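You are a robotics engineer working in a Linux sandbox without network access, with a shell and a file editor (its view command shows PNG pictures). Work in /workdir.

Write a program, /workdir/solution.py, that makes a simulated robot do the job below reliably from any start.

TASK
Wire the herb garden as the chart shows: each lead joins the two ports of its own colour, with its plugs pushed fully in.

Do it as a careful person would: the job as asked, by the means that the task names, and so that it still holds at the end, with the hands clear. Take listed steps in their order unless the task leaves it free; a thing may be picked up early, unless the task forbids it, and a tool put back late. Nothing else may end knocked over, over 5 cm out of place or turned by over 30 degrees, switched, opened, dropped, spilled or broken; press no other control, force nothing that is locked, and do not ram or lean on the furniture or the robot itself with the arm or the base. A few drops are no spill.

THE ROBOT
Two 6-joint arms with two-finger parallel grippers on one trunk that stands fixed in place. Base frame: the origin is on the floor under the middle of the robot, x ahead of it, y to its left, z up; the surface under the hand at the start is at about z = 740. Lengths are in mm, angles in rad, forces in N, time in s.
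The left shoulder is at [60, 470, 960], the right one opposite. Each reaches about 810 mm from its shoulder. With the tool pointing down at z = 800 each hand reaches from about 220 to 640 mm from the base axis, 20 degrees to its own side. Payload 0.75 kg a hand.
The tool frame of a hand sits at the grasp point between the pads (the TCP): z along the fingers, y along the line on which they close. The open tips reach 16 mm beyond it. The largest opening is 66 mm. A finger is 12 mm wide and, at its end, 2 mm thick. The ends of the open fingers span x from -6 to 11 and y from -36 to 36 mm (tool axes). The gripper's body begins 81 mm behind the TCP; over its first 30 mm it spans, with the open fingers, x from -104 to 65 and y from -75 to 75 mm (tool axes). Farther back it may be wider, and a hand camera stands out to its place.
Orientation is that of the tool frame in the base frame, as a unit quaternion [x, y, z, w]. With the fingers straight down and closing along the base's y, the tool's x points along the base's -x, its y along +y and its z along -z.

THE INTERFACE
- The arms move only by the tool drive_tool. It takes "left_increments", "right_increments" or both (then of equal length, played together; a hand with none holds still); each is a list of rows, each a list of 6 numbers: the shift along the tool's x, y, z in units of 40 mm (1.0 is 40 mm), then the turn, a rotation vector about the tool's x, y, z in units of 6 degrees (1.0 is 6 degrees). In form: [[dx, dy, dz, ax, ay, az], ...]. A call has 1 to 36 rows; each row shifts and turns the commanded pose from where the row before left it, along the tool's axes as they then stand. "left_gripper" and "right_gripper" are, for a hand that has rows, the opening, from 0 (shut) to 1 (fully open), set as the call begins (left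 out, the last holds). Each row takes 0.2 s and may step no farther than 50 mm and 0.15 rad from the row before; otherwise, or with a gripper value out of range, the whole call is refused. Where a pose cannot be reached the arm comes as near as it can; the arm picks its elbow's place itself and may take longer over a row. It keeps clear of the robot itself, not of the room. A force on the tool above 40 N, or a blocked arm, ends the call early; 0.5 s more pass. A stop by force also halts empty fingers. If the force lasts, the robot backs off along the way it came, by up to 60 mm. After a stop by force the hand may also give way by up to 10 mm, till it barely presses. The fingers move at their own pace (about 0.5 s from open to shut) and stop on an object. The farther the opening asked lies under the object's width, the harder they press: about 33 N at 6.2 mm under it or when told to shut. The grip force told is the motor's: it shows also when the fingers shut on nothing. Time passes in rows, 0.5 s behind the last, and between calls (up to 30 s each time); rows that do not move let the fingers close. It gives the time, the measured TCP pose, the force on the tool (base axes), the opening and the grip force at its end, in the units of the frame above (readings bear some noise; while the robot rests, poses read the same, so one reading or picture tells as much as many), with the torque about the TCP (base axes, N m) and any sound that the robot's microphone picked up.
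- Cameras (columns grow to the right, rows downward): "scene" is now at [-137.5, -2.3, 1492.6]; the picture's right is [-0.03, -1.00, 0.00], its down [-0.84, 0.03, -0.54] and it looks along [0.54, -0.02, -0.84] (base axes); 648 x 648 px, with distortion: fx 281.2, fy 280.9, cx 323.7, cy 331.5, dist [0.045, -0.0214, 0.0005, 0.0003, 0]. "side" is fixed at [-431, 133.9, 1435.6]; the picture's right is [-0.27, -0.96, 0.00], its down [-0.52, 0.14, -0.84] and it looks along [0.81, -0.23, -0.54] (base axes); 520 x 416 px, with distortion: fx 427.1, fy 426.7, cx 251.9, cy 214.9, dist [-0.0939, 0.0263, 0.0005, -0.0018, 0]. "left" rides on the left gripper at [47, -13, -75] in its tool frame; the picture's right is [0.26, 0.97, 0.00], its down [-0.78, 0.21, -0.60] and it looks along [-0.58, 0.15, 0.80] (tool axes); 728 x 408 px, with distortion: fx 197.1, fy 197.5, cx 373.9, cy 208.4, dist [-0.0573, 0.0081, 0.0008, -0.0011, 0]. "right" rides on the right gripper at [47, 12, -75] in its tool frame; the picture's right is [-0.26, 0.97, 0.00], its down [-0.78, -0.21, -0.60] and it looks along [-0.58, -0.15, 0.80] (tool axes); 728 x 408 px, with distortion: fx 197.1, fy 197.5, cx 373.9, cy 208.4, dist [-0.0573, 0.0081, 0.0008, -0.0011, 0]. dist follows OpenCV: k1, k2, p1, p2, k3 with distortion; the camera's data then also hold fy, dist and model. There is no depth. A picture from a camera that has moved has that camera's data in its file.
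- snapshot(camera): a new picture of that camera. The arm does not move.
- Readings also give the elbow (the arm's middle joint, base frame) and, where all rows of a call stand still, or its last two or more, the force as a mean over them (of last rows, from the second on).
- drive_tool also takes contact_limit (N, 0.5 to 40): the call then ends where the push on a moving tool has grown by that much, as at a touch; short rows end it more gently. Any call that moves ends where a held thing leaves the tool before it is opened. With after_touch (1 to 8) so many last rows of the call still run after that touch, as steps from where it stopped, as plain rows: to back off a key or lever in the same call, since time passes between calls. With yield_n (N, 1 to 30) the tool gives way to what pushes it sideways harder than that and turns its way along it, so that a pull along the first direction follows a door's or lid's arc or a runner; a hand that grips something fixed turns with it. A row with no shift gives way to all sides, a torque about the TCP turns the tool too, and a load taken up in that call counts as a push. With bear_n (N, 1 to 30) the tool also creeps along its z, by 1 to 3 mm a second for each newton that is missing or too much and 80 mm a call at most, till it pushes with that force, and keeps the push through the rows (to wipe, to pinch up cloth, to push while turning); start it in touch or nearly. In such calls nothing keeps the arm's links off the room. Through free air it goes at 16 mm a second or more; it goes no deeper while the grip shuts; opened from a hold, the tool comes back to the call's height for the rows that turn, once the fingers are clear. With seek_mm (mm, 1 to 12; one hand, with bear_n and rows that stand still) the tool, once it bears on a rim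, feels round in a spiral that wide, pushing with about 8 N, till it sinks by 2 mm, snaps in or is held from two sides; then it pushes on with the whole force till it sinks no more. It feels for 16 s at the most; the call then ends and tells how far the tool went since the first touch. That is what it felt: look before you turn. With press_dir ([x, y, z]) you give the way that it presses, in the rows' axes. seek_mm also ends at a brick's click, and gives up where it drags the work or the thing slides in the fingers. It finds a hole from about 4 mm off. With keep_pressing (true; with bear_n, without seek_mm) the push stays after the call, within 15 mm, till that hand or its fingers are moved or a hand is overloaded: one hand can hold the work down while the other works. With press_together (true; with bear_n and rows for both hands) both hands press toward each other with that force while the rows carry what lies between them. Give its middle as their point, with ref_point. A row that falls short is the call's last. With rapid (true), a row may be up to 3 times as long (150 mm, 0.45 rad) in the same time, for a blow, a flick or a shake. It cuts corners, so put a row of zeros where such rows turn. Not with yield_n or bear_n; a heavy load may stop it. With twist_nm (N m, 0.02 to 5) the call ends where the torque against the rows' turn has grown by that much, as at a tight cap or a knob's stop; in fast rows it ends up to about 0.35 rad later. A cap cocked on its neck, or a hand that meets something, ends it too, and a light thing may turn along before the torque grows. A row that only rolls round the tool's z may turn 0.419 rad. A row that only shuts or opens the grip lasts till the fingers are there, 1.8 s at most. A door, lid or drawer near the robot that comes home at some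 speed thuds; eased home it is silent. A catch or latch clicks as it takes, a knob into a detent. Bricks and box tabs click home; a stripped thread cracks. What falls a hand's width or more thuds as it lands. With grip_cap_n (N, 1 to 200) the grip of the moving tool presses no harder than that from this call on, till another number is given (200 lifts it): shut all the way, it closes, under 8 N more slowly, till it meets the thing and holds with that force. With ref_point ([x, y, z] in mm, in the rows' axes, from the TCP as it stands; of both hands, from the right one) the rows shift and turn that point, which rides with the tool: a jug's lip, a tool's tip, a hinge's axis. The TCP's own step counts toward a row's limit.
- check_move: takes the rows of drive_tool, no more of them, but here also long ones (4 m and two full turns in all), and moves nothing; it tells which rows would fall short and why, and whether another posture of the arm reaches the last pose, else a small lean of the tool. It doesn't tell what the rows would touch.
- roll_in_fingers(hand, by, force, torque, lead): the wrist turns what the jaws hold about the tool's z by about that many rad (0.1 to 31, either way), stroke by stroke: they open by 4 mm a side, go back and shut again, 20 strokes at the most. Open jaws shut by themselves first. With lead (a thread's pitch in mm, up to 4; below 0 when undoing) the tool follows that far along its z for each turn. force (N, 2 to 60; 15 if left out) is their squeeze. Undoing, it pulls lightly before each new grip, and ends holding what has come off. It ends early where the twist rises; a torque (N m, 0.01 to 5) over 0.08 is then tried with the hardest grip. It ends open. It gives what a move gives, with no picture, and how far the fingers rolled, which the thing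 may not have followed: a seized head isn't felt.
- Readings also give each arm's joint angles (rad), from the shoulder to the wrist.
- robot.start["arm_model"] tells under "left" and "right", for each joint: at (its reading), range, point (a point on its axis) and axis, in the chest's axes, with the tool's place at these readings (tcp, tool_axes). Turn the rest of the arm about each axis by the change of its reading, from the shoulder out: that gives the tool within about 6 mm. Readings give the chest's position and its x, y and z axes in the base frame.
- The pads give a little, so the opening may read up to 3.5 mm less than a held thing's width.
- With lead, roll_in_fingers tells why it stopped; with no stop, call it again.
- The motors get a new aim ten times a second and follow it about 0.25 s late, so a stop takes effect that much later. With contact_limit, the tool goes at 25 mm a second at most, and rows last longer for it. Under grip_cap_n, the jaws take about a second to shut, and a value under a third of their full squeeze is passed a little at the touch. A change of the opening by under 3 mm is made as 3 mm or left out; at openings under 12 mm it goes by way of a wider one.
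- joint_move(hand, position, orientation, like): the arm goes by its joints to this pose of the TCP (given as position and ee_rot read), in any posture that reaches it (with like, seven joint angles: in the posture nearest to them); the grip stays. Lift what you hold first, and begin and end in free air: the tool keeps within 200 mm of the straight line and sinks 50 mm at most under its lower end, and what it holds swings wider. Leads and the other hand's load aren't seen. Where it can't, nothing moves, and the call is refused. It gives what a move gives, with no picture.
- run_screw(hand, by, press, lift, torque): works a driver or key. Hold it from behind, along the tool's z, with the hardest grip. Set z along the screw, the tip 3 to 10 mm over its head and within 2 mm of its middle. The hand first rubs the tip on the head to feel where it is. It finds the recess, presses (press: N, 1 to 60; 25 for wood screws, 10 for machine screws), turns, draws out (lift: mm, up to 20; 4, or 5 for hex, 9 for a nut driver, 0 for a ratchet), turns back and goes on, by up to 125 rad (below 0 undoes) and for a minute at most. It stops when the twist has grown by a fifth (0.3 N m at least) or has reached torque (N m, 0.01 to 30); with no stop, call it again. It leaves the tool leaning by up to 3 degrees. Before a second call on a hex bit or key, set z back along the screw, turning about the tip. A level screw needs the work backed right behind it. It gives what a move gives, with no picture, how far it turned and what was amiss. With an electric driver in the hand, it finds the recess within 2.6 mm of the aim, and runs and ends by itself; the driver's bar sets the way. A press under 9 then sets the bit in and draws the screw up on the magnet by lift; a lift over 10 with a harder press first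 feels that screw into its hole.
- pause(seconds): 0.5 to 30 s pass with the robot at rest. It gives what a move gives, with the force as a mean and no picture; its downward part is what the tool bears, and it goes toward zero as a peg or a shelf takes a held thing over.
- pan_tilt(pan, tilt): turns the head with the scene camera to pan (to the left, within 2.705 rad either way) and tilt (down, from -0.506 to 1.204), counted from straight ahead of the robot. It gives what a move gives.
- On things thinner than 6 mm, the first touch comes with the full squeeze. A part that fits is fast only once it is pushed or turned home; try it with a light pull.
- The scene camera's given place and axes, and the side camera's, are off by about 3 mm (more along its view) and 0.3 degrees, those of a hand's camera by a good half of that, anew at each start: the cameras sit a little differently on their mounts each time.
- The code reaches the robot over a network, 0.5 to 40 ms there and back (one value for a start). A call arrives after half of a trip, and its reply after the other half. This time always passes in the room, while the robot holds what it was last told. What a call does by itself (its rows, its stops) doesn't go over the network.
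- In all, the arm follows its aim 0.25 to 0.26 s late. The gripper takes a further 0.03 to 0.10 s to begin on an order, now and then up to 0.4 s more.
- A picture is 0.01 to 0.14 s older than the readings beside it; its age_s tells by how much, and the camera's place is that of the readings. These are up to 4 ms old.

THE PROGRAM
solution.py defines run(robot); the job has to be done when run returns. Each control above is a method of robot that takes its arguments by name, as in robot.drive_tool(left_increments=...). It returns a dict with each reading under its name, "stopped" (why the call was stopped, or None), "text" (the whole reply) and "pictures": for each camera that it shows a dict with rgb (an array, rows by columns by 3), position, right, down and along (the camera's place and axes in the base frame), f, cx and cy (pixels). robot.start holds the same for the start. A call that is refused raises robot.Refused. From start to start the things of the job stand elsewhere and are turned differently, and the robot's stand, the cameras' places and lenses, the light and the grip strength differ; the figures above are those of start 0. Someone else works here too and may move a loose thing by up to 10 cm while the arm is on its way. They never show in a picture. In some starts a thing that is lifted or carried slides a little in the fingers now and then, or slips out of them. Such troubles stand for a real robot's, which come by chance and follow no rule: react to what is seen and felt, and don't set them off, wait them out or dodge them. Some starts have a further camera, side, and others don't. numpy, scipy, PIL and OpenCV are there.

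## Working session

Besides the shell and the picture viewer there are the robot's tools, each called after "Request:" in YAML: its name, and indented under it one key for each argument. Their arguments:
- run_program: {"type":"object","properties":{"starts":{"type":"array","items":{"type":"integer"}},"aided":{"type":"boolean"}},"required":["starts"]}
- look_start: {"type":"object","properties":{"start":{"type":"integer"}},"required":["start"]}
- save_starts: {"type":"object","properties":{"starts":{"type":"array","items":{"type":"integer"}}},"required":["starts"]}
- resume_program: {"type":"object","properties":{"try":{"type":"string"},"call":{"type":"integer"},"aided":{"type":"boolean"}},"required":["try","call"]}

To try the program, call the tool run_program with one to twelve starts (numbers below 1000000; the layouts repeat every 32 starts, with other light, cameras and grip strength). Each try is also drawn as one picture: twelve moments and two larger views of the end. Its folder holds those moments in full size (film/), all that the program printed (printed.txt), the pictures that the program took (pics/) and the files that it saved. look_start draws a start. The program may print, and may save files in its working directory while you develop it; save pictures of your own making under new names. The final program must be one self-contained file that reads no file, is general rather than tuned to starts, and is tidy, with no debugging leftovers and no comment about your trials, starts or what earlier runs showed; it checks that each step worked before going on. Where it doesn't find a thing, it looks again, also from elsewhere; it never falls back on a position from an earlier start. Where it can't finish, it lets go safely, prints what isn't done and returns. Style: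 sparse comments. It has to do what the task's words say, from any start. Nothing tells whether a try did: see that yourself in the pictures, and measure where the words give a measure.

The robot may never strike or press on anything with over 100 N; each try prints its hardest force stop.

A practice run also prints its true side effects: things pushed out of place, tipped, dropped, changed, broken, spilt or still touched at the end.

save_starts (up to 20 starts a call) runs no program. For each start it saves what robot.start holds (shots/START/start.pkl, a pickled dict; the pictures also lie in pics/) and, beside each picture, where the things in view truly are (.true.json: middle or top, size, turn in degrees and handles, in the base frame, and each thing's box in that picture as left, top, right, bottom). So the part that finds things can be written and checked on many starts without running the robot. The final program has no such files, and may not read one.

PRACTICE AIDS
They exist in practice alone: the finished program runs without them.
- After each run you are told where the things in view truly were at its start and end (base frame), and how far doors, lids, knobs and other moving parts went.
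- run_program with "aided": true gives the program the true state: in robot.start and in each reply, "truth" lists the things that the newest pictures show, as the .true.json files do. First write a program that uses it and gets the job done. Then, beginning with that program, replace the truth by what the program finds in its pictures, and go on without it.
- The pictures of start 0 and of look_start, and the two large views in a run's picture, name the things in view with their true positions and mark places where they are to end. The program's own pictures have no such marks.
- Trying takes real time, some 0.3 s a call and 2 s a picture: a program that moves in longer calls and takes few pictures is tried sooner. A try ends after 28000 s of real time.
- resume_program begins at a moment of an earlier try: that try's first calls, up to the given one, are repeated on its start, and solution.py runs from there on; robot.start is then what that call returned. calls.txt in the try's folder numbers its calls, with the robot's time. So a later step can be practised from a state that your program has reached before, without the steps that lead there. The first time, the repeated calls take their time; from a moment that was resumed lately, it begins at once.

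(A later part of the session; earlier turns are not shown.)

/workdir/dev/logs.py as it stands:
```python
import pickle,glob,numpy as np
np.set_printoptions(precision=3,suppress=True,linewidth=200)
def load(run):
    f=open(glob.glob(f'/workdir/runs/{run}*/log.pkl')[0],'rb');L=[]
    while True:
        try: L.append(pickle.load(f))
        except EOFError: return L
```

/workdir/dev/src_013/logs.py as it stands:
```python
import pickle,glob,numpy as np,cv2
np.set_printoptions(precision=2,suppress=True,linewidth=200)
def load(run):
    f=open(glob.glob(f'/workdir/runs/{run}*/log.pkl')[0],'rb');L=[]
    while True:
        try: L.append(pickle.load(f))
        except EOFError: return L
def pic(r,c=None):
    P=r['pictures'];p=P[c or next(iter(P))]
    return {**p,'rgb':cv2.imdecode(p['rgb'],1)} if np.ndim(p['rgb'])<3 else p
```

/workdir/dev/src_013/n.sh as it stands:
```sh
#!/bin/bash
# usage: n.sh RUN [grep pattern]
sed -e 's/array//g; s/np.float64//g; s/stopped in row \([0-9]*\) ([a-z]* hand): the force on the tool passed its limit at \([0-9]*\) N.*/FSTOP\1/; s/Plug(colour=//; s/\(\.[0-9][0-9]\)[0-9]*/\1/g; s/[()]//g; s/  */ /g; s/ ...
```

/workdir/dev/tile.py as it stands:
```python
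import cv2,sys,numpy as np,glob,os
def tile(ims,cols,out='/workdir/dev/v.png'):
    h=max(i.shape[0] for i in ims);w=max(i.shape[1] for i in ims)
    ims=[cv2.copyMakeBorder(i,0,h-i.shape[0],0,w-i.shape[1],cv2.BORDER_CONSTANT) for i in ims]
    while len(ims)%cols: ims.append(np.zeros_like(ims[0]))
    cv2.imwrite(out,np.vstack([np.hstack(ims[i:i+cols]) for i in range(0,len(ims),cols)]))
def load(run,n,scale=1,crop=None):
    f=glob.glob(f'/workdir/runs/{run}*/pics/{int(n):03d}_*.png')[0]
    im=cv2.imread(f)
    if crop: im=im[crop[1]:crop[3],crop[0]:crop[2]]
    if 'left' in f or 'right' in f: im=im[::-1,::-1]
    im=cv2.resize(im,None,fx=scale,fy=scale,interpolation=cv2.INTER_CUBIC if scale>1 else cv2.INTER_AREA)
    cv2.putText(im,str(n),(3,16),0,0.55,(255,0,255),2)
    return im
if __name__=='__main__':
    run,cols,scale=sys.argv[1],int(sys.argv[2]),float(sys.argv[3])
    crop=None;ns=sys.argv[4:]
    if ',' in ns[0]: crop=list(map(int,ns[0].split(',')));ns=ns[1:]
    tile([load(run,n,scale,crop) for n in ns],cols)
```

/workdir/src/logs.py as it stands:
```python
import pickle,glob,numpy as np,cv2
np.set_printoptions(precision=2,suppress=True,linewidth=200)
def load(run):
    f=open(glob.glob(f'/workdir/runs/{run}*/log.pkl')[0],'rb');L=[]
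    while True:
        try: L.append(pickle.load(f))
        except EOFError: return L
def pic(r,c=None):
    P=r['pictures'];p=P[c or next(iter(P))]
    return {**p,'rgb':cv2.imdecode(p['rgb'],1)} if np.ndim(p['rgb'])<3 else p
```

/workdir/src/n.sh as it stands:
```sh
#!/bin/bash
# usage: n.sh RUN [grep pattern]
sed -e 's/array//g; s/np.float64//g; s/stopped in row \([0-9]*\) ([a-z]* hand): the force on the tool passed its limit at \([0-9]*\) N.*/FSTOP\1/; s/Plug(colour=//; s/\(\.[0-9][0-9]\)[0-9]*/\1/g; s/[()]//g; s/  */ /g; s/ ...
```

```bash
cd /workdir/src && cat job.py
```

```text
# ---------------------------------------------------------------- the job

MAX_ROUNDS = 45


def same(plug, other, within):
    return other is not None and other.colour == plug.colour and norm(other.centre - plug.centre) < within


class Job:
    def __init__(self, robot):
        self.robot = robot
        self.arms = [Arm(robot, 'left'), Arm(robot, 'right')]
        self.wood = {}
        self.grip_offset = {arm.name: np.zeros(3) for arm in self.arms}
        self.ports, self.planner, self.scene = [], None, None
        self.failures = []
        self.fresh = self.corrected = None

    # ---- looking

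    def look(self, camera):
        view = View(self.robot.snapshot(camera=camera)['pictures'][camera], self.wood.get(camera, WOOD))
        note('      pic', self.robot.n, camera)  #D
        if camera not in self.wood and self.planner:
            self.wood[camera] = view.balance(self.planner.face)
        return view

    def survey_ports(self):
        best = 0, []
        for pan, tilt in ((-0.05, 0.95), (0.1, 0.85), (-0.2, 1.05), (0.0, 0.75)):
            self.robot.pan_tilt(pan=pan, tilt=tilt)
            view = self.look('scene')
            view.balance(500)
            best = max(best, find_ports(view), key=lambda found: found[0])
            if best[0] > 0.5:
                break
        if best[0] > 0.15:
            self.ports = [Port(*found) for found in best[1]]
            self.planner = Planner(self.arms, self.ports)
        note('ports', [(p.colour, p.place) for p in self.ports])  #D

    def free_ports(self, colour):
        return [p for p in self.ports if p.colour == colour and not p.filled]

    def survey_plugs(self):
        view = self.scene = self.look('scene')
        face, plugs = self.planner.face, []
        for colour in TINT:
            count = len(self.free_ports(colour))
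            if not count:
                continue
            found = find_lying(view, view.mask(colour), np.arange(face - 285, face - 7, 2.0),
                               np.arange(-740, 600, 2.0), TABLE_Z + BODY_R)
            note('  ', colour, [(round(float(s), 2), c[:2], round(np.degrees(y) % 360)) for s, c, y in found[:3]])  #D
            found = [(score - 0.15 * self.failed_at(colour, c, 'unseen'), c, yaw) for score, c, yaw in found]
            found.sort(key=lambda f: -f[0])
            plugs += [Plug(colour, c, yaw) for score, c, yaw in found[:count] if score > 0.2]
        for plug in plugs:
            if same(plug, self.corrected, 20):
                plug.yaw = self.corrected.yaw
        return plugs

    def failed_at(self, colour, place, *kinds):
        return sum(c == colour and norm(p - place) < 25 and (kind in kinds or not kinds)
                   for c, p, kind in self.failures)

    def fail(self, plug, kind):
        note('   FAIL', plug.colour, kind)  #D
        self.failures.append((plug.colour, plug.centre, kind))

    def sight_plug(self, arm, colour, centre, reach):
        """A lying plug as the hand's camera sees it: view, centre and yaw; or None."""
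        view = self.look(arm.name)
        mask, g = view.mask(colour), np.arange(-reach, reach + 0.1, 1.5)
        found = find_lying(view, mask, centre[0] + g, centre[1] + g, centre[2])
        for score, c, yaw in sorted(found, key=lambda f: norm(f[1] - centre) / 150 - f[0])[:2]:
            fit = fit_lying(view, mask, c, yaw) if score > 0.45 else None
            note('      lying', score, c, np.degrees(yaw), fit)  #D
            if fit and fit[2] > 0.35 and abs(fit[0][2] - centre[2]) < 25:
                return view, fit[0], np.arctan2(fit[1][1], fit[1][0])
        return None

    def sight_port(self, arm, port, tilt, roll):
        """Looks at a port between the open fingers, in the posture that will plug it."""
        mouth, tip = port.place, nominal_tip(tilt)
        for back, reach in ((30, 32), (15, 12), (15, 12)):
            p, R = held_pose(tip, tilt, mouth - X * back, roll)
            if back > 20:
                self.approach(arm, p + Z * 12, R, opening=54)
            else:
                arm.line(p + Z * 6, R, 8)
            view = self.look(arm.name)
            ring = search_ring(view, mouth, port.colour, reach)
            ring = None if ring is None else fit_ring(view, ring, port.colour)
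            if ring is None:
                return None
            shift, mouth = norm(ring - mouth), ring
            if shift < 8:
                break
        note('   mouth', mouth, mouth - port.place)  #D
        return mouth

    # ---- moving

    def withdraw(self, arm):
        p, R = self.planner.gate(arm.p, arm.R)
        if norm(p - arm.p) > 3:
            arm.line(p, R)

    def approach(self, arm, p, R, **options):
        self.withdraw(arm)
        arm.travel(*self.planner.gate(p, R), **options)
        arm.line(p, R, 15)

    def park(self, arm):
        if self.planner:
            self.withdraw(arm)
            arm.line(arm.p + Z * max(TRAVEL_Z + 40 - arm.p[2], 0), arm.R)
        arm.travel(np.array([290, arm.shoulder[1] * 1.03, TABLE_Z + 290]), orient(0, -0.2))
        arm.resync()

    # ---- handling

    def fit_fingers(self, view, colour, grasp, centre, yaw):
        """Shifts and narrows the grasp so that the fingers come down beside the plug and on nothing else."""
        foreign = np.max([view.mask(c) for c in TINT if c != colour], 0)
        a, b = heading(yaw), np.cross(Z, heading(yaw))
        along, side = np.arange(-24, 46.0), np.arange(-26, 26.1, 0.5)
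        points = centre + along[:, None, None] * a + side[:, None] * b
        busy = np.maximum(view.at(points - 4 * Z, foreign),
                          view.at(points - 4 * Z, view.mask(colour)) * (abs(side) > 13))
        busy[:, abs(side) < 7] = view.at(points + 5 * Z, foreign)[:, abs(side) < 7]
        options = []
        for at, left, right in itertools.product((0, 3, -3, 6), (12.5, 11, 9.5), (12.5, 11, 9.5)):
            left, right = min(left, grasp.opening / 2), min(right, grasp.opening / 2)
            zone = busy[abs(along - grasp.along - at + 1) < 9][:, (side < left + 3.5) & (side > -right - 3.5)]
            options.append((zone.sum() * 0.5 + 1.2 * abs(at) + 2 * (25 - left - right), zone.sum() * 0.5, at, left, right))
        _, blocked, at, left, right = min(options)
        covered = busy[along > 4][:, abs(side) < 4].sum() * 0.5
        note('      fingers blocked', blocked, 'at', at, left, right, 'covered', covered)  #D
        return (Grasp(grasp.arm, grasp.tilt, grasp.roll, grasp.along + at, (right - left) / 2, left + right),
                blocked, covered > 8)

    def pick(self, plug, grasp):
        """Takes a plug off the table. Gives its centre in tool axes, or None."""
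        arm, centre, yaw = grasp.arm, plug.centre, plug.yaw
        offset = self.grip_offset[arm.name]
        p, R = grasp.pose(centre, yaw)
        self.approach(arm, p + 70 * grasp.up(yaw) - 20 * heading(yaw), R, opening=grasp.opening + 4)
        for reach, height in ((50, 36), (25, 16), (18, None)):
            seen = self.sight_plug(arm, plug.colour, centre, reach)
            if seen is None:
                return self.fail(plug, 'unseen')
            view, moved, (centre, yaw) = seen[0], norm((seen[1] - centre)[:2]), seen[1:]
            if heading(yaw) @ heading(plug.yaw) < 0.9:
                self.corrected = Plug(plug.colour, plug.centre, yaw)
                return self.fail(plug, 'turned')
            if moved > reach - 10:
                return self.fail(plug, 'moved')
            p, R = grasp.pose(centre, yaw)
            if height:
                arm.line(p + height * grasp.up(yaw) - R @ offset, R, 10)
        grasp, blocked, covered = self.fit_fingers(view, plug.colour, grasp, centre, yaw)
        p, R = grasp.pose(centre, yaw)
        p, up = p - R @ offset, grasp.up(yaw)
        arm.line(p + 11 * up, R, 3, opening=grasp.opening)
        arm.touch_down(p + 4 * up, R, up, 14)
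        note('      touch', R.T @ (arm.p - p), arm.force)  #D
        if grasp.opening > 20:
            arm.grip(17)
            arm.touch_down(arm.p - 2 * Z, R, Z, 6)
        note('      touch', R.T @ (arm.p - p), arm.force)  #D
        held = arm.R.T @ (centre - arm.p) * [1, 0, 1] + offset * Y
        self.corrected = None
        arm.grip(0)
        note('      shut', arm.opening, held)  #D
        if not 10.5 < arm.opening < 15:
            arm.grip(grasp.opening)
            arm.line(arm.p + 40 * up, R, 10)
            return self.fail(plug, 'missed')
        if covered:
            arm.line(arm.p + 6 * up, R, 6)
            arm.line(arm.p - 45 * heading(yaw) + 4 * up, R, 10)
        arm.line(arm.p + 40 * up, R, 10)
        self.withdraw(arm)
        if arm.opening < 10:
            return self.fail(plug, 'slipped')
        return held

    def lay(self, plug, grasp, ports):
        """Puts the held plug down where there is room for the next grasp."""
        arm = grasp.arm
        avoid = [p for c, p, _ in self.failures if c == plug.colour]
        spot = self.planner.free_spot(self.scene, plug, grasp, ports, avoid)
        if spot is None:
            spot = Plug(plug.colour, np.array([min(arm.p[0], self.planner.face - CLEAR_OF_FACE), arm.p[1],
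                                               TABLE_Z + BODY_R]), plug.yaw)
        p, R = Grasp(arm, grasp.tilt, 0.0, grasp.along).pose(spot.centre, spot.yaw)
        self.approach(arm, p + Z * 30, R)
        arm.touch_down(p + Z * 14, R, Z, 32)
        note('      laid', arm.p - p, arm.opening)  #D
        arm.grip(22)
        arm.line(arm.p + Z * 40, R, 10)
        self.fresh = spot

    def sight_held(self, arm, colour, centre, pitch):
        view = self.look(arm.name)
        fit = fit_held(view.in_frame(arm.p, arm.R), view.mask(colour), centre, pitch)
        note('      held', fit and (fit[0], round(np.degrees(np.arctan2(fit[1][2], -fit[1][0])), 1), round(fit[2], 2)), arm.opening, self.truth(colour, arm))  #D
        if fit is None or fit[2] < 0.25:
            return view, centre, pitch
        return view, fit[0], np.arctan2(fit[1][2], -fit[1][0])

    def truth(self, colour, arm):  #D
        return [(t['centre'], t['yaw'], t['tilt']) for t in self.robot.truth if t['name'] == colour + ' plug' and norm(arm.p - t['centre']) < 70]  #D

    def enter(self, arm, port, mouth, roll, centre, pitch):
        """Brings the held plug's pin into the port. Gives the plug's place in the hand and the mouth, or None."""
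        view, centre, pitch = self.sight_held(arm, port.colour, centre, pitch)
        self.grip_offset[arm.name] = centre * Y
        p, R = held_pose(centre + TIP * held_axis(pitch), pitch, mouth, roll)
        self.approach(arm, p - X * 28, R)
        for miss in ((0, 0), (0, 0), (0, 2.5), (0, -2.5), (2.5, 0), (-2.5, 0)):
            for _ in range(3):
                arm.line(p - X * 10, R, 4)
                if arm.opening < 10:
                    return None
                view, centre, pitch = self.sight_held(arm, port.colour, centre, pitch)
                ring = search_ring(view, mouth, port.colour, 6)
                ring = fit_ring(view, mouth if ring is None else ring, port.colour, mouth[0])
                if ring is not None and norm(ring - mouth) < 6:
                    mouth = ring
                tip = centre + TIP * held_axis(pitch)
                error = arm.p + arm.R @ tip - mouth
                note('      aim', error)  #D
                if abs(turn_vector(R @ orient(0, pitch, roll).T)).max() > 0.04:
                    R = orient(0, pitch, roll)
                p = mouth - R @ tip
                if norm(error[1:]) < 4:
                    break
            target = p + [0, *miss]
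            arm.line(target - X * 4, R, 2)
            error = (arm.p + arm.R @ tip - mouth - [0, *miss]) * [0, 1, 1]
            arm.line(target + X * 11 - 0.5 * error, R, 1.5)
            reached = arm.p + arm.R @ tip - mouth
            note('      entered', error, reached, arm.force)  #D
            if reached[0] > 5.5:
                return centre, pitch, mouth
            arm.line(target - X * 16, R, 5)
        return None

    def push_home(self, arm, port, centre, pitch, mouth):
        """Pushes till the plug snaps in with its body against the face."""
        arm.sounds.clear()
        for force, sway in ((14, 0), (18, 3), (20, 0), (22, 4), (26, 0), (26, 5)):
            arm.press(force, sway, mouth)
            arm.send([], still=1)  #D
            note('      after', arm.p, arm.force)  #D
            view, centre, pitch = self.sight_held(arm, port.colour, centre, pitch)
            depth = (arm.p + arm.R @ (centre + TIP * held_axis(pitch)) - mouth)[0]
            snapped = any('snap' in sound for sound in arm.sounds)
            note('      depth', depth, snapped)  #D
            if snapped and depth > PIN_LENGTH - 2.5:
                return True
        return snapped

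    def plug_in(self, plug, grasp, port, roll):
        arm = grasp.arm
        mouth = self.sight_port(arm, port, grasp.tilt, roll)
        if mouth is None:
            return self.fail(plug, 'no port')
        held = self.pick(plug, grasp)
        if held is None:
            return
        inside = self.enter(arm, port, mouth, roll, held, grasp.tilt)
        if inside is None:
            self.fail(plug, 'no entry')
            if arm.opening > 10:
                self.lay(plug, grasp, [port])
            return
        port.filled = self.push_home(arm, port, *inside)
        note('   RESULT', port.colour, port.filled)  #D
        arm.resync()
        arm.grip(24)
        arm.line(arm.p + turn(X * roll) @ [-8, 0, 38], arm.R, 8)
        self.look(arm.name)  #D
        note('      final', self.truth(port.colour, arm))  #D

    # ---- deciding

    def wanted_ports(self, plug, plugs):
        """The free ports of the plug's colour, the one on its own side of the lead first."""
        ports = sorted(self.free_ports(plug.colour), key=lambda p: p.place[1])
        mates = [p for p in plugs if p.colour == plug.colour and p is not plug]
        return ports[::-1] if mates and mates[0].centre[1] < plug.centre[1] else ports

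    def step(self, plugs):
        """Deals with one plug: those near the devices first, before others are plugged in over them."""
        face = self.planner.face

        def urgency(plug):
            setbacks = self.failed_at(plug.colour, plug.centre, 'unseen', 'missed', 'no port', 'no entry')
            return face - plug.centre[0] - 200 * same(plug, self.fresh, 40) + 60 * setbacks

        def in_front(port, plug):
            return any(p is not plug and face - p.centre[0] < 95 and abs(p.centre[1] - port.place[1]) < 75
                       for p in plugs)

        plugs = sorted(plugs, key=urgency)
        for patient, plug in itertools.product((True, False), plugs):
            ports = self.wanted_ports(plug, plugs)
            way = self.planner.direct(plug, ports[:1])
            if way and in_front(way[2], plug):
                if patient:
                    continue
                way = None if face - plug.centre[0] < 95 else way
            self.fresh = None
            if way:
                note('PLUG', plug, way[1].arm.name, np.degrees([way[1].tilt, way[1].roll, way[3]]), way[2].place, way[0])  #D
                self.plug_in(plug, *way[1:])
                return way[1].arm
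            grasp = self.planner.any_grasp(plug)
            if grasp:
                note('MOVE', plug, grasp.arm.name, np.degrees([grasp.tilt, grasp.roll]))  #D
                if self.pick(plug, grasp) is not None:
                    self.lay(plug, grasp, ports[:1])
                return grasp.arm
        return None

    def run(self):
        for arm in self.arms:
            self.park(arm)
        self.survey_ports()
        if not self.ports:
            print('Not done: the ports were not found.')
            return
        for _ in range(MAX_ROUNDS):
            if all(port.filled for port in self.ports):
                break
            arm = self.step(self.survey_plugs())
            if arm is None:
                break
            self.park(arm)
        for port in self.ports:
            if not port.filled:
                print('Not done: the %s port at y = %.0f has no plug pushed home.' % (port.colour, port.place[1]))


def run(robot):
    robot = Rec(robot)  #D
    Job(robot).run()
```

```bash
cd /workdir/src && ls /workdir /workdir/runs /workdir/src /workdir/dev | head -150; cat t3.py env.py; cat /workdir/runs/013*/printed.txt | head -40; nproc
```

```text
/workdir:
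__pycache__
dev
pics
runs
shots
solution.py
src
start0

/workdir/dev:
a1.py
a2.py
a3.py
a4.py
a5.py
a6.py
a7.py
a8.py
a9.py
arm.py
b1.py
b2.py
b3.py
b4.py
build.py
cq13.pkl
e1.py
e2.py
e3.py
e4.py
geo.py
kin.py
logs.py
m0.png
m1.png
m2.png
m3.png
mont.py
obs005.pkl
rec.py
src_013
tile.py
v.png
vis.py

/workdir/runs:
003_start0
004_start0
005_start0
006_start0
007_start0
008_start0
009_start0
010_start0
011_start0
012_start0
013_start0
014_start0

/workdir/src:
a1.py
a10.py
a11.py
a12.py
a13.py
a2.py
a3.py
a4.py
a5.py
a6.py
a7.py
a8.py
a9.py
arm.py
build.py
dbg.py
env.py
head.py
job.py
logs.py
mk
n.sh
plan.py
t1.py
t2.py
t3.py
t4.py
t5.py
t6.py
v.py
vis.py
x1.py
x2.py
from env import *
import json,time
class R: pass
for s in range(32):
    st=pickle.load(open(f'../shots/{s}/start.pkl','rb'));v=View(st['pictures']['scene']);v.balance(500);r=R();r.start=st
    try: found=pickle.load(open(f'/tmp/ports{s}.pkl','rb'))
    except: found=find_ports(v)[1];pickle.dump(found,open(f'/tmp/ports{s}.pkl','wb'))
    ports=[Port(*f) for f in found];arms=[Arm(r,'left'),Arm(r,'right')];P=Planner(arms,ports);t=time.time();o=[]
    for c in TINT:
        F=sorted(find_lying(v,v.mask(c),np.arange(P.face-285,P.face-7,2.),np.arange(-740,600,2.),747)[:2],key=lambda f:f[1][1])
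        for f,port in zip(F,sorted([p for p in ports if p.colour==c],key=lambda p:p.place[1])):
            pl=Plug(c,f[1],f[2]);w=P.direct(pl,[port])
            if w: o.append('%s:%s%.0f/%.0f/%.0f'%(c[0],w[1].arm.name[0].upper(),*np.degrees([w[1].tilt,abs(w[1].roll),abs(w[3])])))
            else:
                g=P.any_grasp(pl);sp=g and P.free_spot(v,pl,g,[port]);ok=sp and P.direct(sp,[port])
                o.append('%s:[%s]'%(c[0],g and '%s%.0f/%.0f d%.0f %s'%(g.arm.name[0].upper(),*np.degrees([g.tilt,abs(g.roll)]),P.face-pl.centre[0],'' if ok else 'X')))
    print(s,' '.join(o),'%.0fs'%(time.time()-t))
import sys
sys.path.insert(0,'/workdir/src')
from logs import *
VERB=[False]
def note(*a):
    if VERB[0]: print(*a)
for _f in ('head.py','vis.py','arm.py','plan.py'):
    try: exec(open('/workdir/src/'+_f).read())
    except FileNotFoundError: pass
Not done: the orange port at y = -188 has no plug pushed home.
Not done: the yellow port at y = 66 has no plug pushed home.
Not done: the red port at y = 198 has no plug pushed home.
Not done: the orange port at y = -526 has no plug pushed home.
Not done: the yellow port at y = -64 has no plug pushed home.
Not done: the green port at y = -234 has no plug pushed home.
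Not done: the blue port at y = -150 has no plug pushed home.
2
```

View /workdir/start0/pics/000_scene.png

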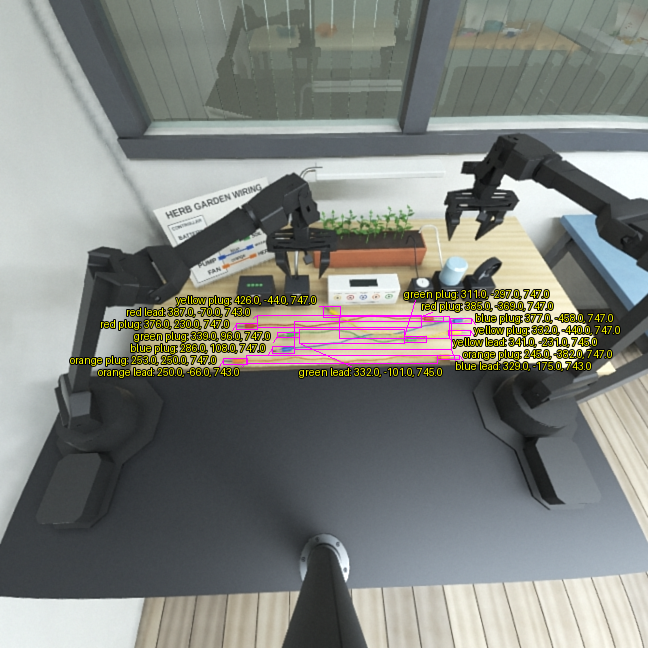

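```bash
cd /workdir/src && ./n.sh 013 'PLUG|MOVE|FAIL|RESULT|mouth|entered|final|laid|spot' | head -120; ls /workdir/runs/013_start0 /workdir/runs/013_start0/film; cat logs.py v.py build.py
```

```text
PLUG 'yellow', centre=[414., -51., 747.], yaw=0.86 right [30. -8. 12.] [448. 66. 782.] 7.32
 mouth [456.6 61.9 776.6] [8.6 -4.1 -5.4]
 entered [-0. -0.4 0.5] [9.3 0.2 0.1] [-12.8 -22. 3.5]
 RESULT yellow False
 final [[439.0, 65.0, 782.0], 91.0, 90]
MOVE 'yellow', centre=[441., 67., 747.], yaw=2.79 right [-15. -34.]
 FAIL yellow unseen
MOVE 'yellow', centre=[442., 67., 747.], yaw=2.71 right [-15. -34.]
 FAIL yellow unseen
PLUG 'red', centre=[379., -355., 747.], yaw=4.71 right [30. 8. 0.] [448. -106. 782.] 3.07
 mouth [457.1 -111.6 777.7] [9.1 -5.6 -4.3]
 entered [-0. -1. -2.9] [0.1 -0.5 -10.9] [-17.1 -14.1 5.5]
 entered [-0. -1.7 -2.4] [-0.3 -1.4 -11.6] [-17.8 -14.3 5.8]
 entered [-0. -1.3 -3.7] [-0.2 -1.3 -8.5] [-17.6 -13.1 7. ]
 entered [-0. -3. -7.9] [0.5 0.2 -6.9] [-17.5 -15.4 4.7]
 entered [-0. -1.9 -3.4] [0.6 1.3 -9.9] [-16.3 -12.7 5.5]
 entered [-0. -0.7 -4.3] [0.4 -2.8 -9.5] [-15.4 -13.8 5.3]
 FAIL red no entry
 spot 3.95, 'red', centre=[308., -340., 747.], yaw=-1.57
 laid [-2.7 -1. 1.2] 12.50
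PLUG 'red', centre=[294., -337., 747.], yaw=4.81 right [30. 0. 0.] [448. -106. 782.] 0.00
 mouth [456.7 -111.7 777.5] [8.7 -5.7 -4.5]
 entered [-0. -4. -6.5] [0.4 -2.8 -12.2] [-18.2 -15.8 5.4]
 entered [-0. -1.9 -1.9] [-0.1 -1.3 -13.1] [-13.4 -7. 6.3]
 entered [-0. -2.9 -7.2] [0. -1.7 -10.3] [-17.3 -15.2 4.9]
 entered [-0. -4.2 -10.5] [-0.2 -1. -9.5] [-19.9 -17.2 4.1]
 entered [-0. -1.6 -4.9] [0.3 0.5 -12.8] [-15.8 -11.3 4.8]
 entered [-0. -2.4 -9.4] [3.9 -0.1 -0.7] [-6.5 -2.8 -7.8]
 FAIL red no entry
 spot 3.94, 'red', centre=[308., -380., 747.], yaw=-1.17
 laid [0.4 0.2 -0.1] 12.50
PLUG 'red', centre=[299., -374., 747.], yaw=5.15 right [30. 0. 0.] [448. -106. 782.] 0.00
 mouth [456.8 -111.6 777.6] [8.8 -5.6 -4.4]
 entered [-0. -2.6 -3.5] [0. 0.2 -5.7] [-20.1 -15.9 5.9]
 entered [-0. -1.9 -2. ] [2.2 1.1 -2.4] [-18.4 -15.8 8.6]
 entered [-0. -3. -3.8] [6.9 0.2 -0.4] [-9.6 -10.6 1.7]
 RESULT red True
 final [[451.0, -108.0, 782.0], -91.0, 91]
MOVE 'red', centre=[378., 190., 747.], yaw=2.35 left [-15. 10.]
 spot 3.05, 'red', centre=[308., 190., 747.], yaw=1.57
 laid [0.7 -0.1 9.9] 12.50
PLUG 'red', centre=[305., 200., 747.], yaw=2.61 left [30. -8. 0.] [448. 198. 782.] 3.07
 mouth [457.8 190.5 781.5] [9.8 -7.5 -0.5]
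 entered [-0. 2. -2.5] [-0.2 0.3 -10.8] [-20.4 12.1 8.2]
 entered [-0. 2.6 -8.3] [-0.8 2. -5.2] [-23.2 11.3 6.9]
 entered [-0. 3.7 -5.3] [0.1 2.8 -8.5] [-19.4 12.6 6.4]
 entered [-0. -0.4 -0.8] [-0.4 1. -15.3] [-21.1 12.9 7.8]
 entered [-0. 1.6 -7.4] [4.5 1.5 -0. ] [-5. 1.5 -10. ]
 entered [-0. 3.3 -10.3] [0.1 -1.5 -4.3] [-16.3 9.9 -1.2]
 FAIL red no entry
 spot 2.88, 'red', centre=[308., 260., 747.], yaw=1.96
 laid [-0.5 -1. 6.1] 12.50
PLUG 'blue', centre=[369., -445., 747.], yaw=5.05 right [30. 0. -12.] [448. -426. 782.] 3.67
 mouth [458.5 -434.4 779.2] [10.5 -8.4 -2.8]
 FAIL blue turned
PLUG 'blue', centre=[369., -446., 747.], yaw=1.71 right [30. -8. -12.] [448. -426. 782.] 6.74
 mouth [458.4 -434.7 779.1] [10.4 -8.7 -2.9]
 FAIL blue turned
PLUG 'blue', centre=[368., -445., 747.], yaw=-1.36 right [30. 0. -12.] [448. -426. 782.] 3.67
 mouth [458. -434.4 779. ] [10. -8.4 -3. ]
 entered [-0. -1.7 0.1] [0. -3.7 -7.9] [-28.7 -3.1 8.8]
 entered [-0. -1.9 0.1] [9. 0.5 -0.6] [-17.8 -3.5 8.8]
 RESULT blue True
 final [[446.0, -430.0, 782.0], -97.0, 91]
PLUG 'green', centre=[336., 89., 747.], yaw=1.65 right [30. 0. 0.] [448. -234. 782.] 0.00
 mouth [457.5 -237.5 777.7] [9.5 -3.5 -4.3]
 entered [-0. -2.2 -2.4] [-0.5 -1. -11.3] [-22.5 -11.2 8.5]
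 entered [-0. -0.5 -7. ] [-0.4 0.7 -4.4] [-25.6 -11.8 7.4]
 entered [-0. -0.7 -3.7] [0.2 -1.1 -7.8] [-22.1 -8.9 7.1]
 entered [-0. -0.8 -7.5] [0.2 0.3 -7.1] [-23.5 -11.1 6.3]
 entered [-0. 1.3 -0.5] [-0.6 2.7 -10.6] [-21.7 -9.3 8.7]
 entered [-0. 0.2 -2. ] [-0.4 -2.8 -9.8] [-21.1 -9.3 9.6]
 FAIL green no entry
 spot 4.46, 'green', centre=[300., 110., 747.], yaw=1.57
 laid [0.6 -3.2 1.5] 12.50
PLUG 'green', centre=[298., 100., 747.], yaw=1.49 right [30. 0. 0.] [448. -234. 782.] 0.00
 mouth [457.5 -237.6 777.6] [9.5 -3.6 -4.4]
 entered [-0. -2.7 -1.8] [-0.4 -0.9 -10.6] [-18.8 -6.5 9.7]
 entered [-0. -2.4 -3.9] [0.2 -2.4 -9.2] [-22.6 -10.8 8.8]
 entered [-0. -2.7 -7.2] [0.2 -0.7 -2. ] [-23.4 -12.3 8.4]
 entered [-0. -0.1 -4.6] [0.9 -4.1 -10.4] [-18.7 -7.7 8.9]
 entered [-0. -2.1 -2.7] [0.6 -0.6 -8.6] [-20.9 -10.4 8.2]
 entered [-0. -3.6 -5.6] [0.9 -6. -7.3] [-20.1 -10.6 6.8]
 FAIL green no entry
 spot 5.01, 'green', centre=[284., 140., 747.], yaw=1.57
 laid [-3. -5.3 -2.9] 12.50
PLUG 'green', centre=[276., 131., 747.], yaw=1.49 right [30. 0. 0.] [448. -234. 782.] 0.00
 mouth [457.7 -237.4 777.7] [9.7 -3.4 -4.3]
 entered [-0. -1.8 -3.1] [0.4 -0.4 -8.6] [-21.3 -8.9 8. ]
 entered [-0. -2.8 -5.2] [0.7 -0.5 -7.8] [-17.7 -6.2 7.7]
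 entered [-0. -3. -5.7] [0.4 -0.5 -5.5] [-20.8 -10.2 8. ]
 entered [-0. -2.9 -6.2] [0.7 1.6 -8.3] [-18.3 -8.8 8.7]
 entered [-0. -1.2 -4.9] [-0.6 1.1 -8.2] [-21. -8. 9.3]
 entered [-0. -0.8 -2.5] [-0.2 -2.6 -8.7] [-18.7 -9. 5.7]
 FAIL green no entry
 spot 5.46, 'green', centre=[316., 140., 747.], yaw=1.17
 laid [-3.1 -2.4 0.1] 12.50
PLUG 'green', centre=[305., 137., 747.], yaw=1.12 right [30. 0. 0.] [448. -234. 782.] 0.00
 mouth [457.6 -237.6 777.7] [9.6 -3.6 -4.3]
 entered [-0. -1.2 -3.3] [1.2 -1.3 -9.3] [-20.7 -7.3 8.6]
 entered [-0. -4.1 -6.8] [1.2 -1.1 -4.5] [-23.5 -11.5 9. ]
 entered [-0. -4.3 -2.8] [0.7 -0.6 -9. ] [-24.6 -10.5 9.6]
 entered [-0. -5.2 -6.6] [-0.4 -1.2 -8. ] [-26.8 -12.5 8.6]
 entered [-0. -4.2 -7.6] [0.5 0.9 -4.4] [-25. -13.5 8.7]
 entered [-0. -1.3 -1.4] [0.9 -3.9 -10.1] [-22. -9.2 9.1]
 FAIL green no entry
 spot 5.72, 'green', centre=[284., 170., 747.], yaw=1.17
 laid [-0.9 -1.8 3.4] 12.50
PLUG 'green', centre=[276., 168., 747.], yaw=1.22 right [30. 0. 0.] [448. -234. 782.] 0.46
 mouth [457.5 -237.6 777.8] [9.5 -3.6 -4.2]
 entered [-0. 3. 1.1] [-0.1 5.3 -5.6] [-21.8 -9.2 8.6]
 entered [-0. 4.3 1. ] [0.1 5.4 -4.4] [-22.5 -7.3 6.8]
 entered [-0. 3.9 0.1] [0.4 5. -1. ] [-24.2 -7.8 5.7]
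 entered [-0. 3.7 0.8] [0.5 4.8 -5.4] [-25.3 -7.3 6.1]
 entered [-0. 3.8 0.7] [-0.2 7.5 -2.6] [-24.3 -7.8 5.8]
 entered [-0. 3.1 0.9] [9.5 -0.4 -0.2] [-12.4 -6.9 2.4]
 RESULT green False
 final [[434.0, -234.0, 781.0], 87.0, 91]
MOVE 'yellow', centre=[413., 69., 747.], yaw=3.32 left [-15. 18.]
 FAIL yellow unseen
/workdir/runs/013_start0:
calls.txt
film
film.png
log.pkl
notes.txt
pics
printed.txt
solution.py

/workdir/runs/013_start0/film:
00_0s.png
01_127s.png
02_457s.png
03_675s.png
04_1116s.png
05_1482s.png
06_1816s.png
07_2084s.png
08_2323s.png
09_2457s.png
10_2591s.png
11_2723s.png
import pickle,glob,numpy as np,cv2
np.set_printoptions(precision=2,suppress=True,linewidth=200)
def load(run):
    f=open(glob.glob(f'/workdir/runs/{run}*/log.pkl')[0],'rb');L=[]
    while True:
        try: L.append(pickle.load(f))
        except EOFError: return L
def pic(r,c=None):
    P=r['pictures'];p=P[c or next(iter(P))]
    return {**p,'rgb':cv2.imdecode(p['rgb'],1)} if np.ndim(p['rgb'])<3 else p
# usage: v.py RUN cols scale [x0,y0,x1,y1] callnums...
import sys;sys.path.append('/workdir/dev')
from logs import *
from tile import tile
run,cols,scale=sys.argv[1],int(sys.argv[2]),float(sys.argv[3]);ns=sys.argv[4:];crop=None
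if ',' in ns[0]: crop=list(map(int,ns[0].split(',')));ns=ns[1:]
L=load(run);ims=[]
for n in ns:
    name,k,r=L[int(n)];im=np.ascontiguousarray(pic(r)['rgb'][...,::-1])
    if k.get('camera') in('left','right'): im=im[::-1,::-1]
    if crop: im=im[crop[1]:crop[3],crop[0]:crop[2]]
    im=cv2.resize(np.ascontiguousarray(im),None,fx=scale,fy=scale,interpolation=cv2.INTER_CUBIC if scale>1 else cv2.INTER_AREA)
    cv2.putText(im,str(n),(3,16),0,0.55,(255,0,255),2);ims.append(im)
tile(ims,cols)
import sys,re
final='--final' in sys.argv
files=[a for a in sys.argv[1:] if not a.startswith('--')]
if not final: files.insert(1,'dbg.py')
src=''.join(open('/workdir/src/'+f).read() for f in files)
if final: src=re.sub(r'(?m)^.*#D\n','',src)
open('/workdir/solution.py','w').write(src)
```

View /workdir/runs/013_start0/film.png

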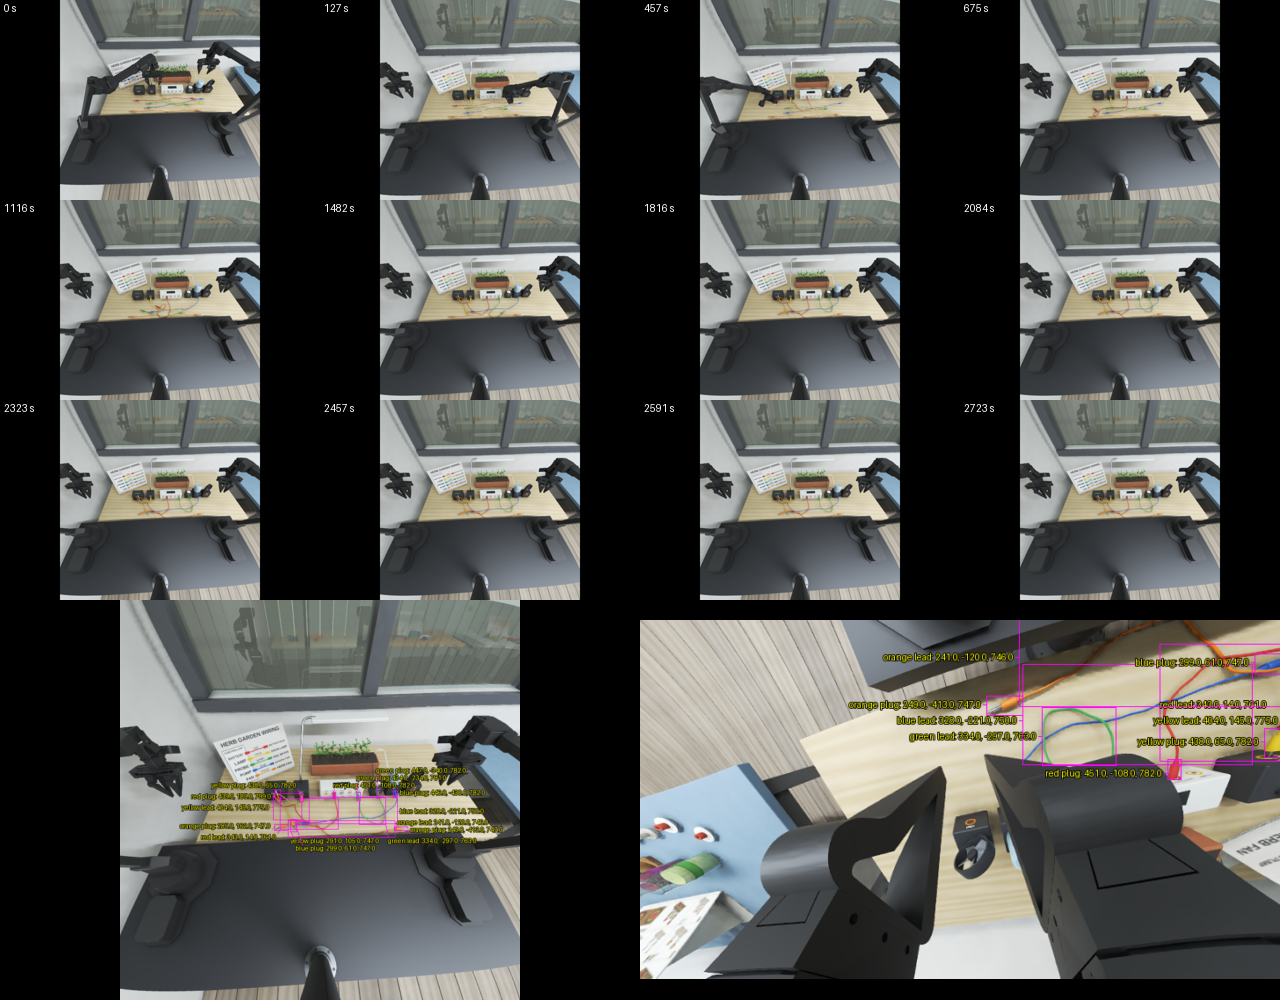

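```bash
cd /workdir/src && W=200 ./n.sh 013 'PLUG|MOVE|lying|touch|shut|held ' | head -70; cat t6.py; sed -n 1,12p /workdir/runs/013_start0/calls.txt | cut -c1-200
```

```text
PLUG 'yellow', centre=[414., -51., 747.], yaw=0.86 right [30. -8. 12.] [448. 66. 782.] 7.32
 lying 1.30 [418. -61. 747.] 55.42 [426.7, -55.7, 738.4], [0.6, 0.8, 0. ], 0.90
 lying 1.30 [425.7 -52.2 738.4] 55.42 [423.5, -55.4, 740.7], [0.6, 0.8, -0. ], 0.90
 lying 1.30 [428. -49.4 740.7] 50.83 [424.4, -54.7, 739.9], [0.6, 0.8, 0. ], 0.90
 touch [-2.4 1.2 -5.3] [6.9 8.5 -5.7]
 touch [-4. 2.2 -3.3] [2.3 2.3 -4.5]
 shut 12.50 [6.5 0. 18.3]
 held [6.9, -2.9, 15.8], 32.8, 0.55 12.50 [[332.0, -39.0, 818.0], -34.0, 90]
 held [6.1, -3.2, 17.5], 30.0, 0.45 12.50 [[413.0, 65.0, 783.0], 84.0, 91]
 held [7.2, -2.5, 15.6], 26.9, 0.5 12.50 [[433.0, 66.0, 781.0], 81.0, 92]
 held [6.8, -2.9, 16.1], 22.7, 0.5 12.50 [[433.0, 66.0, 781.0], 84.0, 91]
 held [6.9, -2.9, 15.8], 22.5, 0.52 12.50 [[434.0, 66.0, 781.0], 84.0, 91]
 held [7.4, -2.6, 15.2], 17.8, 0.53 12.50 [[435.0, 66.0, 781.0], 85.0, 92]
 held [7.3, -2.7, 15.2], 16.7, 0.5 12.50 [[436.0, 66.0, 781.0], 85.0, 91]
 held [7.2, -3.2, 16. ], 11.7, 0.53 12.50 [[439.0, 65.0, 781.0], 86.0, 92]
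MOVE 'yellow', centre=[441., 67., 747.], yaw=2.79 right [-15. -34.]
 lying 1.28 [420. 105. 747.] 4.58 [424.4, 69.9, 775.5], [0.4, -0.7, 0.6], 0.64
MOVE 'yellow', centre=[442., 67., 747.], yaw=2.71 right [-15. -34.]
 lying 1.28 [425. 103.5 747. ] 0.00 [425.2, 71.4, 773.9], [0.4, -0.7, 0.6], 0.60
PLUG 'red', centre=[379., -355., 747.], yaw=4.71 right [30. 8. 0.] [448. -106. 782.] 3.07
 lying 1.30 [386. -354.5 747. ] 265.42 [385.7, -361.5, 741.4], [-0.1, -1. , 0.1], 0.85
 lying 1.30 [385.2 -361. 741.4] 265.42 [385.2, -360.4, 742.4], [-0.1, -1. , 0. ], 0.87
 lying 1.25 [385.2 -366.4 742.4] 265.42 [385.3, -360.2, 742.4], [-0.1, -1. , 0. ], 0.85
 touch [-4.1 -2.9 -3. ] [2.5 5.2 3.3]
 touch [-3.1 -3.5 -3.2] [5.1 4.5 3.8]
 shut 12.80 [5.6 -2.9 18.2]
 held [4.7, -3.4, 17.3], 29.9, 0.44 12.50 [[321.0, -367.0, 810.0], -5.0, 90]
 held [5.1, -2.8, 17.2], 30.3, 0.41 12.50 [[408.0, -111.0, 774.0], 86.0, 89]
 held [5.1, -3.2, 17.1], 29.7, 0.39 12.50 [[409.0, -110.0, 775.0], 89.0, 90]
 held [5.3, -3.2, 17.1], 29.7, 0.45 12.50 [[409.0, -111.0, 775.0], 87.0, 90]
 held [4.7, -3.1, 17.4], 29.6, 0.42 12.50 [[408.0, -110.0, 776.0], 87.0, 90]
 held [4.9, -3. , 17.7], 29.6, 0.38 12.50 [[409.0, -110.0, 776.0], 88.0, 90]
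 held [4.8, -3.1, 17.6], 29.9, 0.42 12.50 [[408.0, -110.0, 777.0], 88.0, 90]
 held [5.1, -2.9, 17.4], 29.5, 0.45 12.50 [[410.0, -109.0, 777.0], 89.0, 90]
 held [5.1, -3.2, 17.3], 29.6, 0.44 12.50 [[408.0, -109.0, 776.0], 90.0, 90]
 held [5. , -2.9, 17.6], 29.7, 0.41 12.50 [[409.0, -110.0, 776.0], 88.0, 90]
 held [4.9, -2.9, 17.5], 29.5, 0.44 12.50 [[409.0, -108.0, 778.0], 89.0, 90]
 held [4.8, -2.8, 17.4], 29.4, 0.42 12.50 [[410.0, -108.0, 779.0], 91.0, 90]
 held [4.8, -3.3, 17.1], 29.9, 0.45 12.50 [[405.0, -111.0, 771.0], 86.0, 89]
 held [5.1, -2.9, 17.2], 29.9, 0.41 12.50 [[408.0, -110.0, 774.0], 89.0, 90]
 held [5. , -2.7, 17.5], 29.8, 0.42 12.50 [[408.0, -111.0, 773.0], 86.0, 90]
 held [4.9, -3. , 17.5], 29.4, 0.42 12.50 [[407.0, -111.0, 775.0], 90.0, 90]
 held [4.7, -2.9, 17.5], 29.8, 0.45 12.50 [[406.0, -112.0, 775.0], 88.0, 90]
 held [4.7, -3.1, 17.4], 29.3, 0.41 12.50 [[406.0, -110.0, 776.0], 87.0, 90]
PLUG 'red', centre=[294., -337., 747.], yaw=4.81 right [30. 0. 0.] [448. -106. 782.] 0.00
 lying 1.30 [298.5 -342.5 747. ] 275.83 [298.4, -343. , 741.2], [0.1, -1. , 0. ], 0.87
 lying 1.30 [297.4 -344. 741.2] 279.17 [298.6, -340.8, 743.4], [0.1, -1. , -0. ], 0.81
 lying 1.26 [298.1 -342.3 743.4] 275.83 [298.9, -340.4, 743.4], [0.1, -1. , -0. ], 0.75
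 touch [-3. -2.7 -2.5] [1.5 3.9 3.3]
 touch [-3.1 -2. -2.6] [1.3 5. 5.1]
 shut 12.50 [5.6 -3.4 15.4]
 held [5.1, -3.2, 15.5], 29.9, 0.44 12.50 [[293.0, -352.0, 811.0], -175.0, 90]
 held [4.9, -2.8, 16.3], 29.5, 0.41 12.50 [[408.0, -110.0, 773.0], -90.0, 89]
 held [5.1, -3. , 16.1], 29.3, 0.39 12.50 [[409.0, -112.0, 772.0], -90.0, 89]
 held [5.3, -3. , 16.1], 29.7, 0.41 12.50 [[408.0, -111.0, 773.0], -90.0, 90]
 held [4.9, -2.9, 16. ], 30.1, 0.42 12.50 [[408.0, -110.0, 776.0], -89.0, 89]
 held [5.1, -3. , 15.6], 30.2, 0.47 12.50 [[409.0, -109.0, 777.0], -90.0, 90]
 held [5.4, -2.8, 15.7], 29.9, 0.45 12.50 [[410.0, -110.0, 778.0], -90.0, 90]
 held [5.3, -3. , 15.8], 30.0, 0.44 12.50 [[409.0, -111.0, 774.0], -89.0, 90]
 held [5.5, -2.8, 15.7], 30.3, 0.44 12.50 [[407.0, -110.0, 774.0], -89.0, 89]
 held [5.4, -2.9, 15.8], 30.1, 0.45 12.50 [[408.0, -109.0, 775.0], -90.0, 90]
 held [5.1, -2.8, 15.6], 29.9, 0.48 12.50 [[410.0, -109.0, 779.0], -89.0, 90]
 held [5.4, -2.9, 15.5], 30.2, 0.45 12.50 [[409.0, -108.0, 779.0], -90.0, 90]
 held [5.2, -3.1, 15.6], 30.3, 0.5 12.50 [[408.0, -111.0, 772.0], -89.0, 89]
 held [5. , -3.2, 15.6], 29.9, 0.44 12.50 [[409.0, -109.0, 773.0], -90.0, 90]
 held [5.2, -2.9, 15.6], 29.6, 0.48 12.50 [[408.0, -109.0, 773.0], -89.0, 89]
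 held [5.2, -3.1, 15.6], 30.3, 0.48 12.50 [[408.0, -111.0, 772.0], -89.0, 89]
 held [5.4, -3. , 15.8], 29.6, 0.48 12.50 [[408.0, -110.0, 772.0], -89.0, 89]
 held [5.2, -3. , 15.8], 29.7, 0.44 12.50 [[408.0, -109.0, 773.0], -89.0, 90]
PLUG 'red', centre=[299., -374., 747.], yaw=5.15 right [30. 0. 0.] [448. -106. 782.] 0.00
from env import *
import time
L=load('013');VERB[0]=True
wood={'right':View(pic(L[10][2])).balance(448)}
for n,c,m,g in ((62,'yellow',[456.6,61.9,776.6],12),(347,'red',[457,-111.7,777.6],0),(580,'blue',[458,-434.4,779],5),(1038,'green',[457.5,-239,778],17),(1422,'green',[458,-345,778],4)):
    v=View(pic(L[n][2]),wood['right']);m=np.array(m);t=time.time()
    r=search_ring(v,m,c,8);print(n,'search',r)
    r=fit_ring(v,m if r is None else r,c,m[0])
    print(n,c,'true',g,'est',r is not None and fit_seated(v,c,r),time.time()-t)
1 4.0 s drive_tool
2 4.8 s joint_move
3 6.7 s drive_tool
4 7.4 s joint_move
5 8.5 s pan_tilt
6 8.5 s snapshot
7 11.3 s snapshot
8 16.4 s drive_tool
9 17.8 s drive_tool
10 17.8 s snapshot
11 19.1 s drive_tool
12 19.2 s snapshot
```

```bash
cd /workdir/src && python3 v.py 013 3 3.0 290,130,450,270 62 347 580 1038 1422 12
```

```text
(no output)
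```

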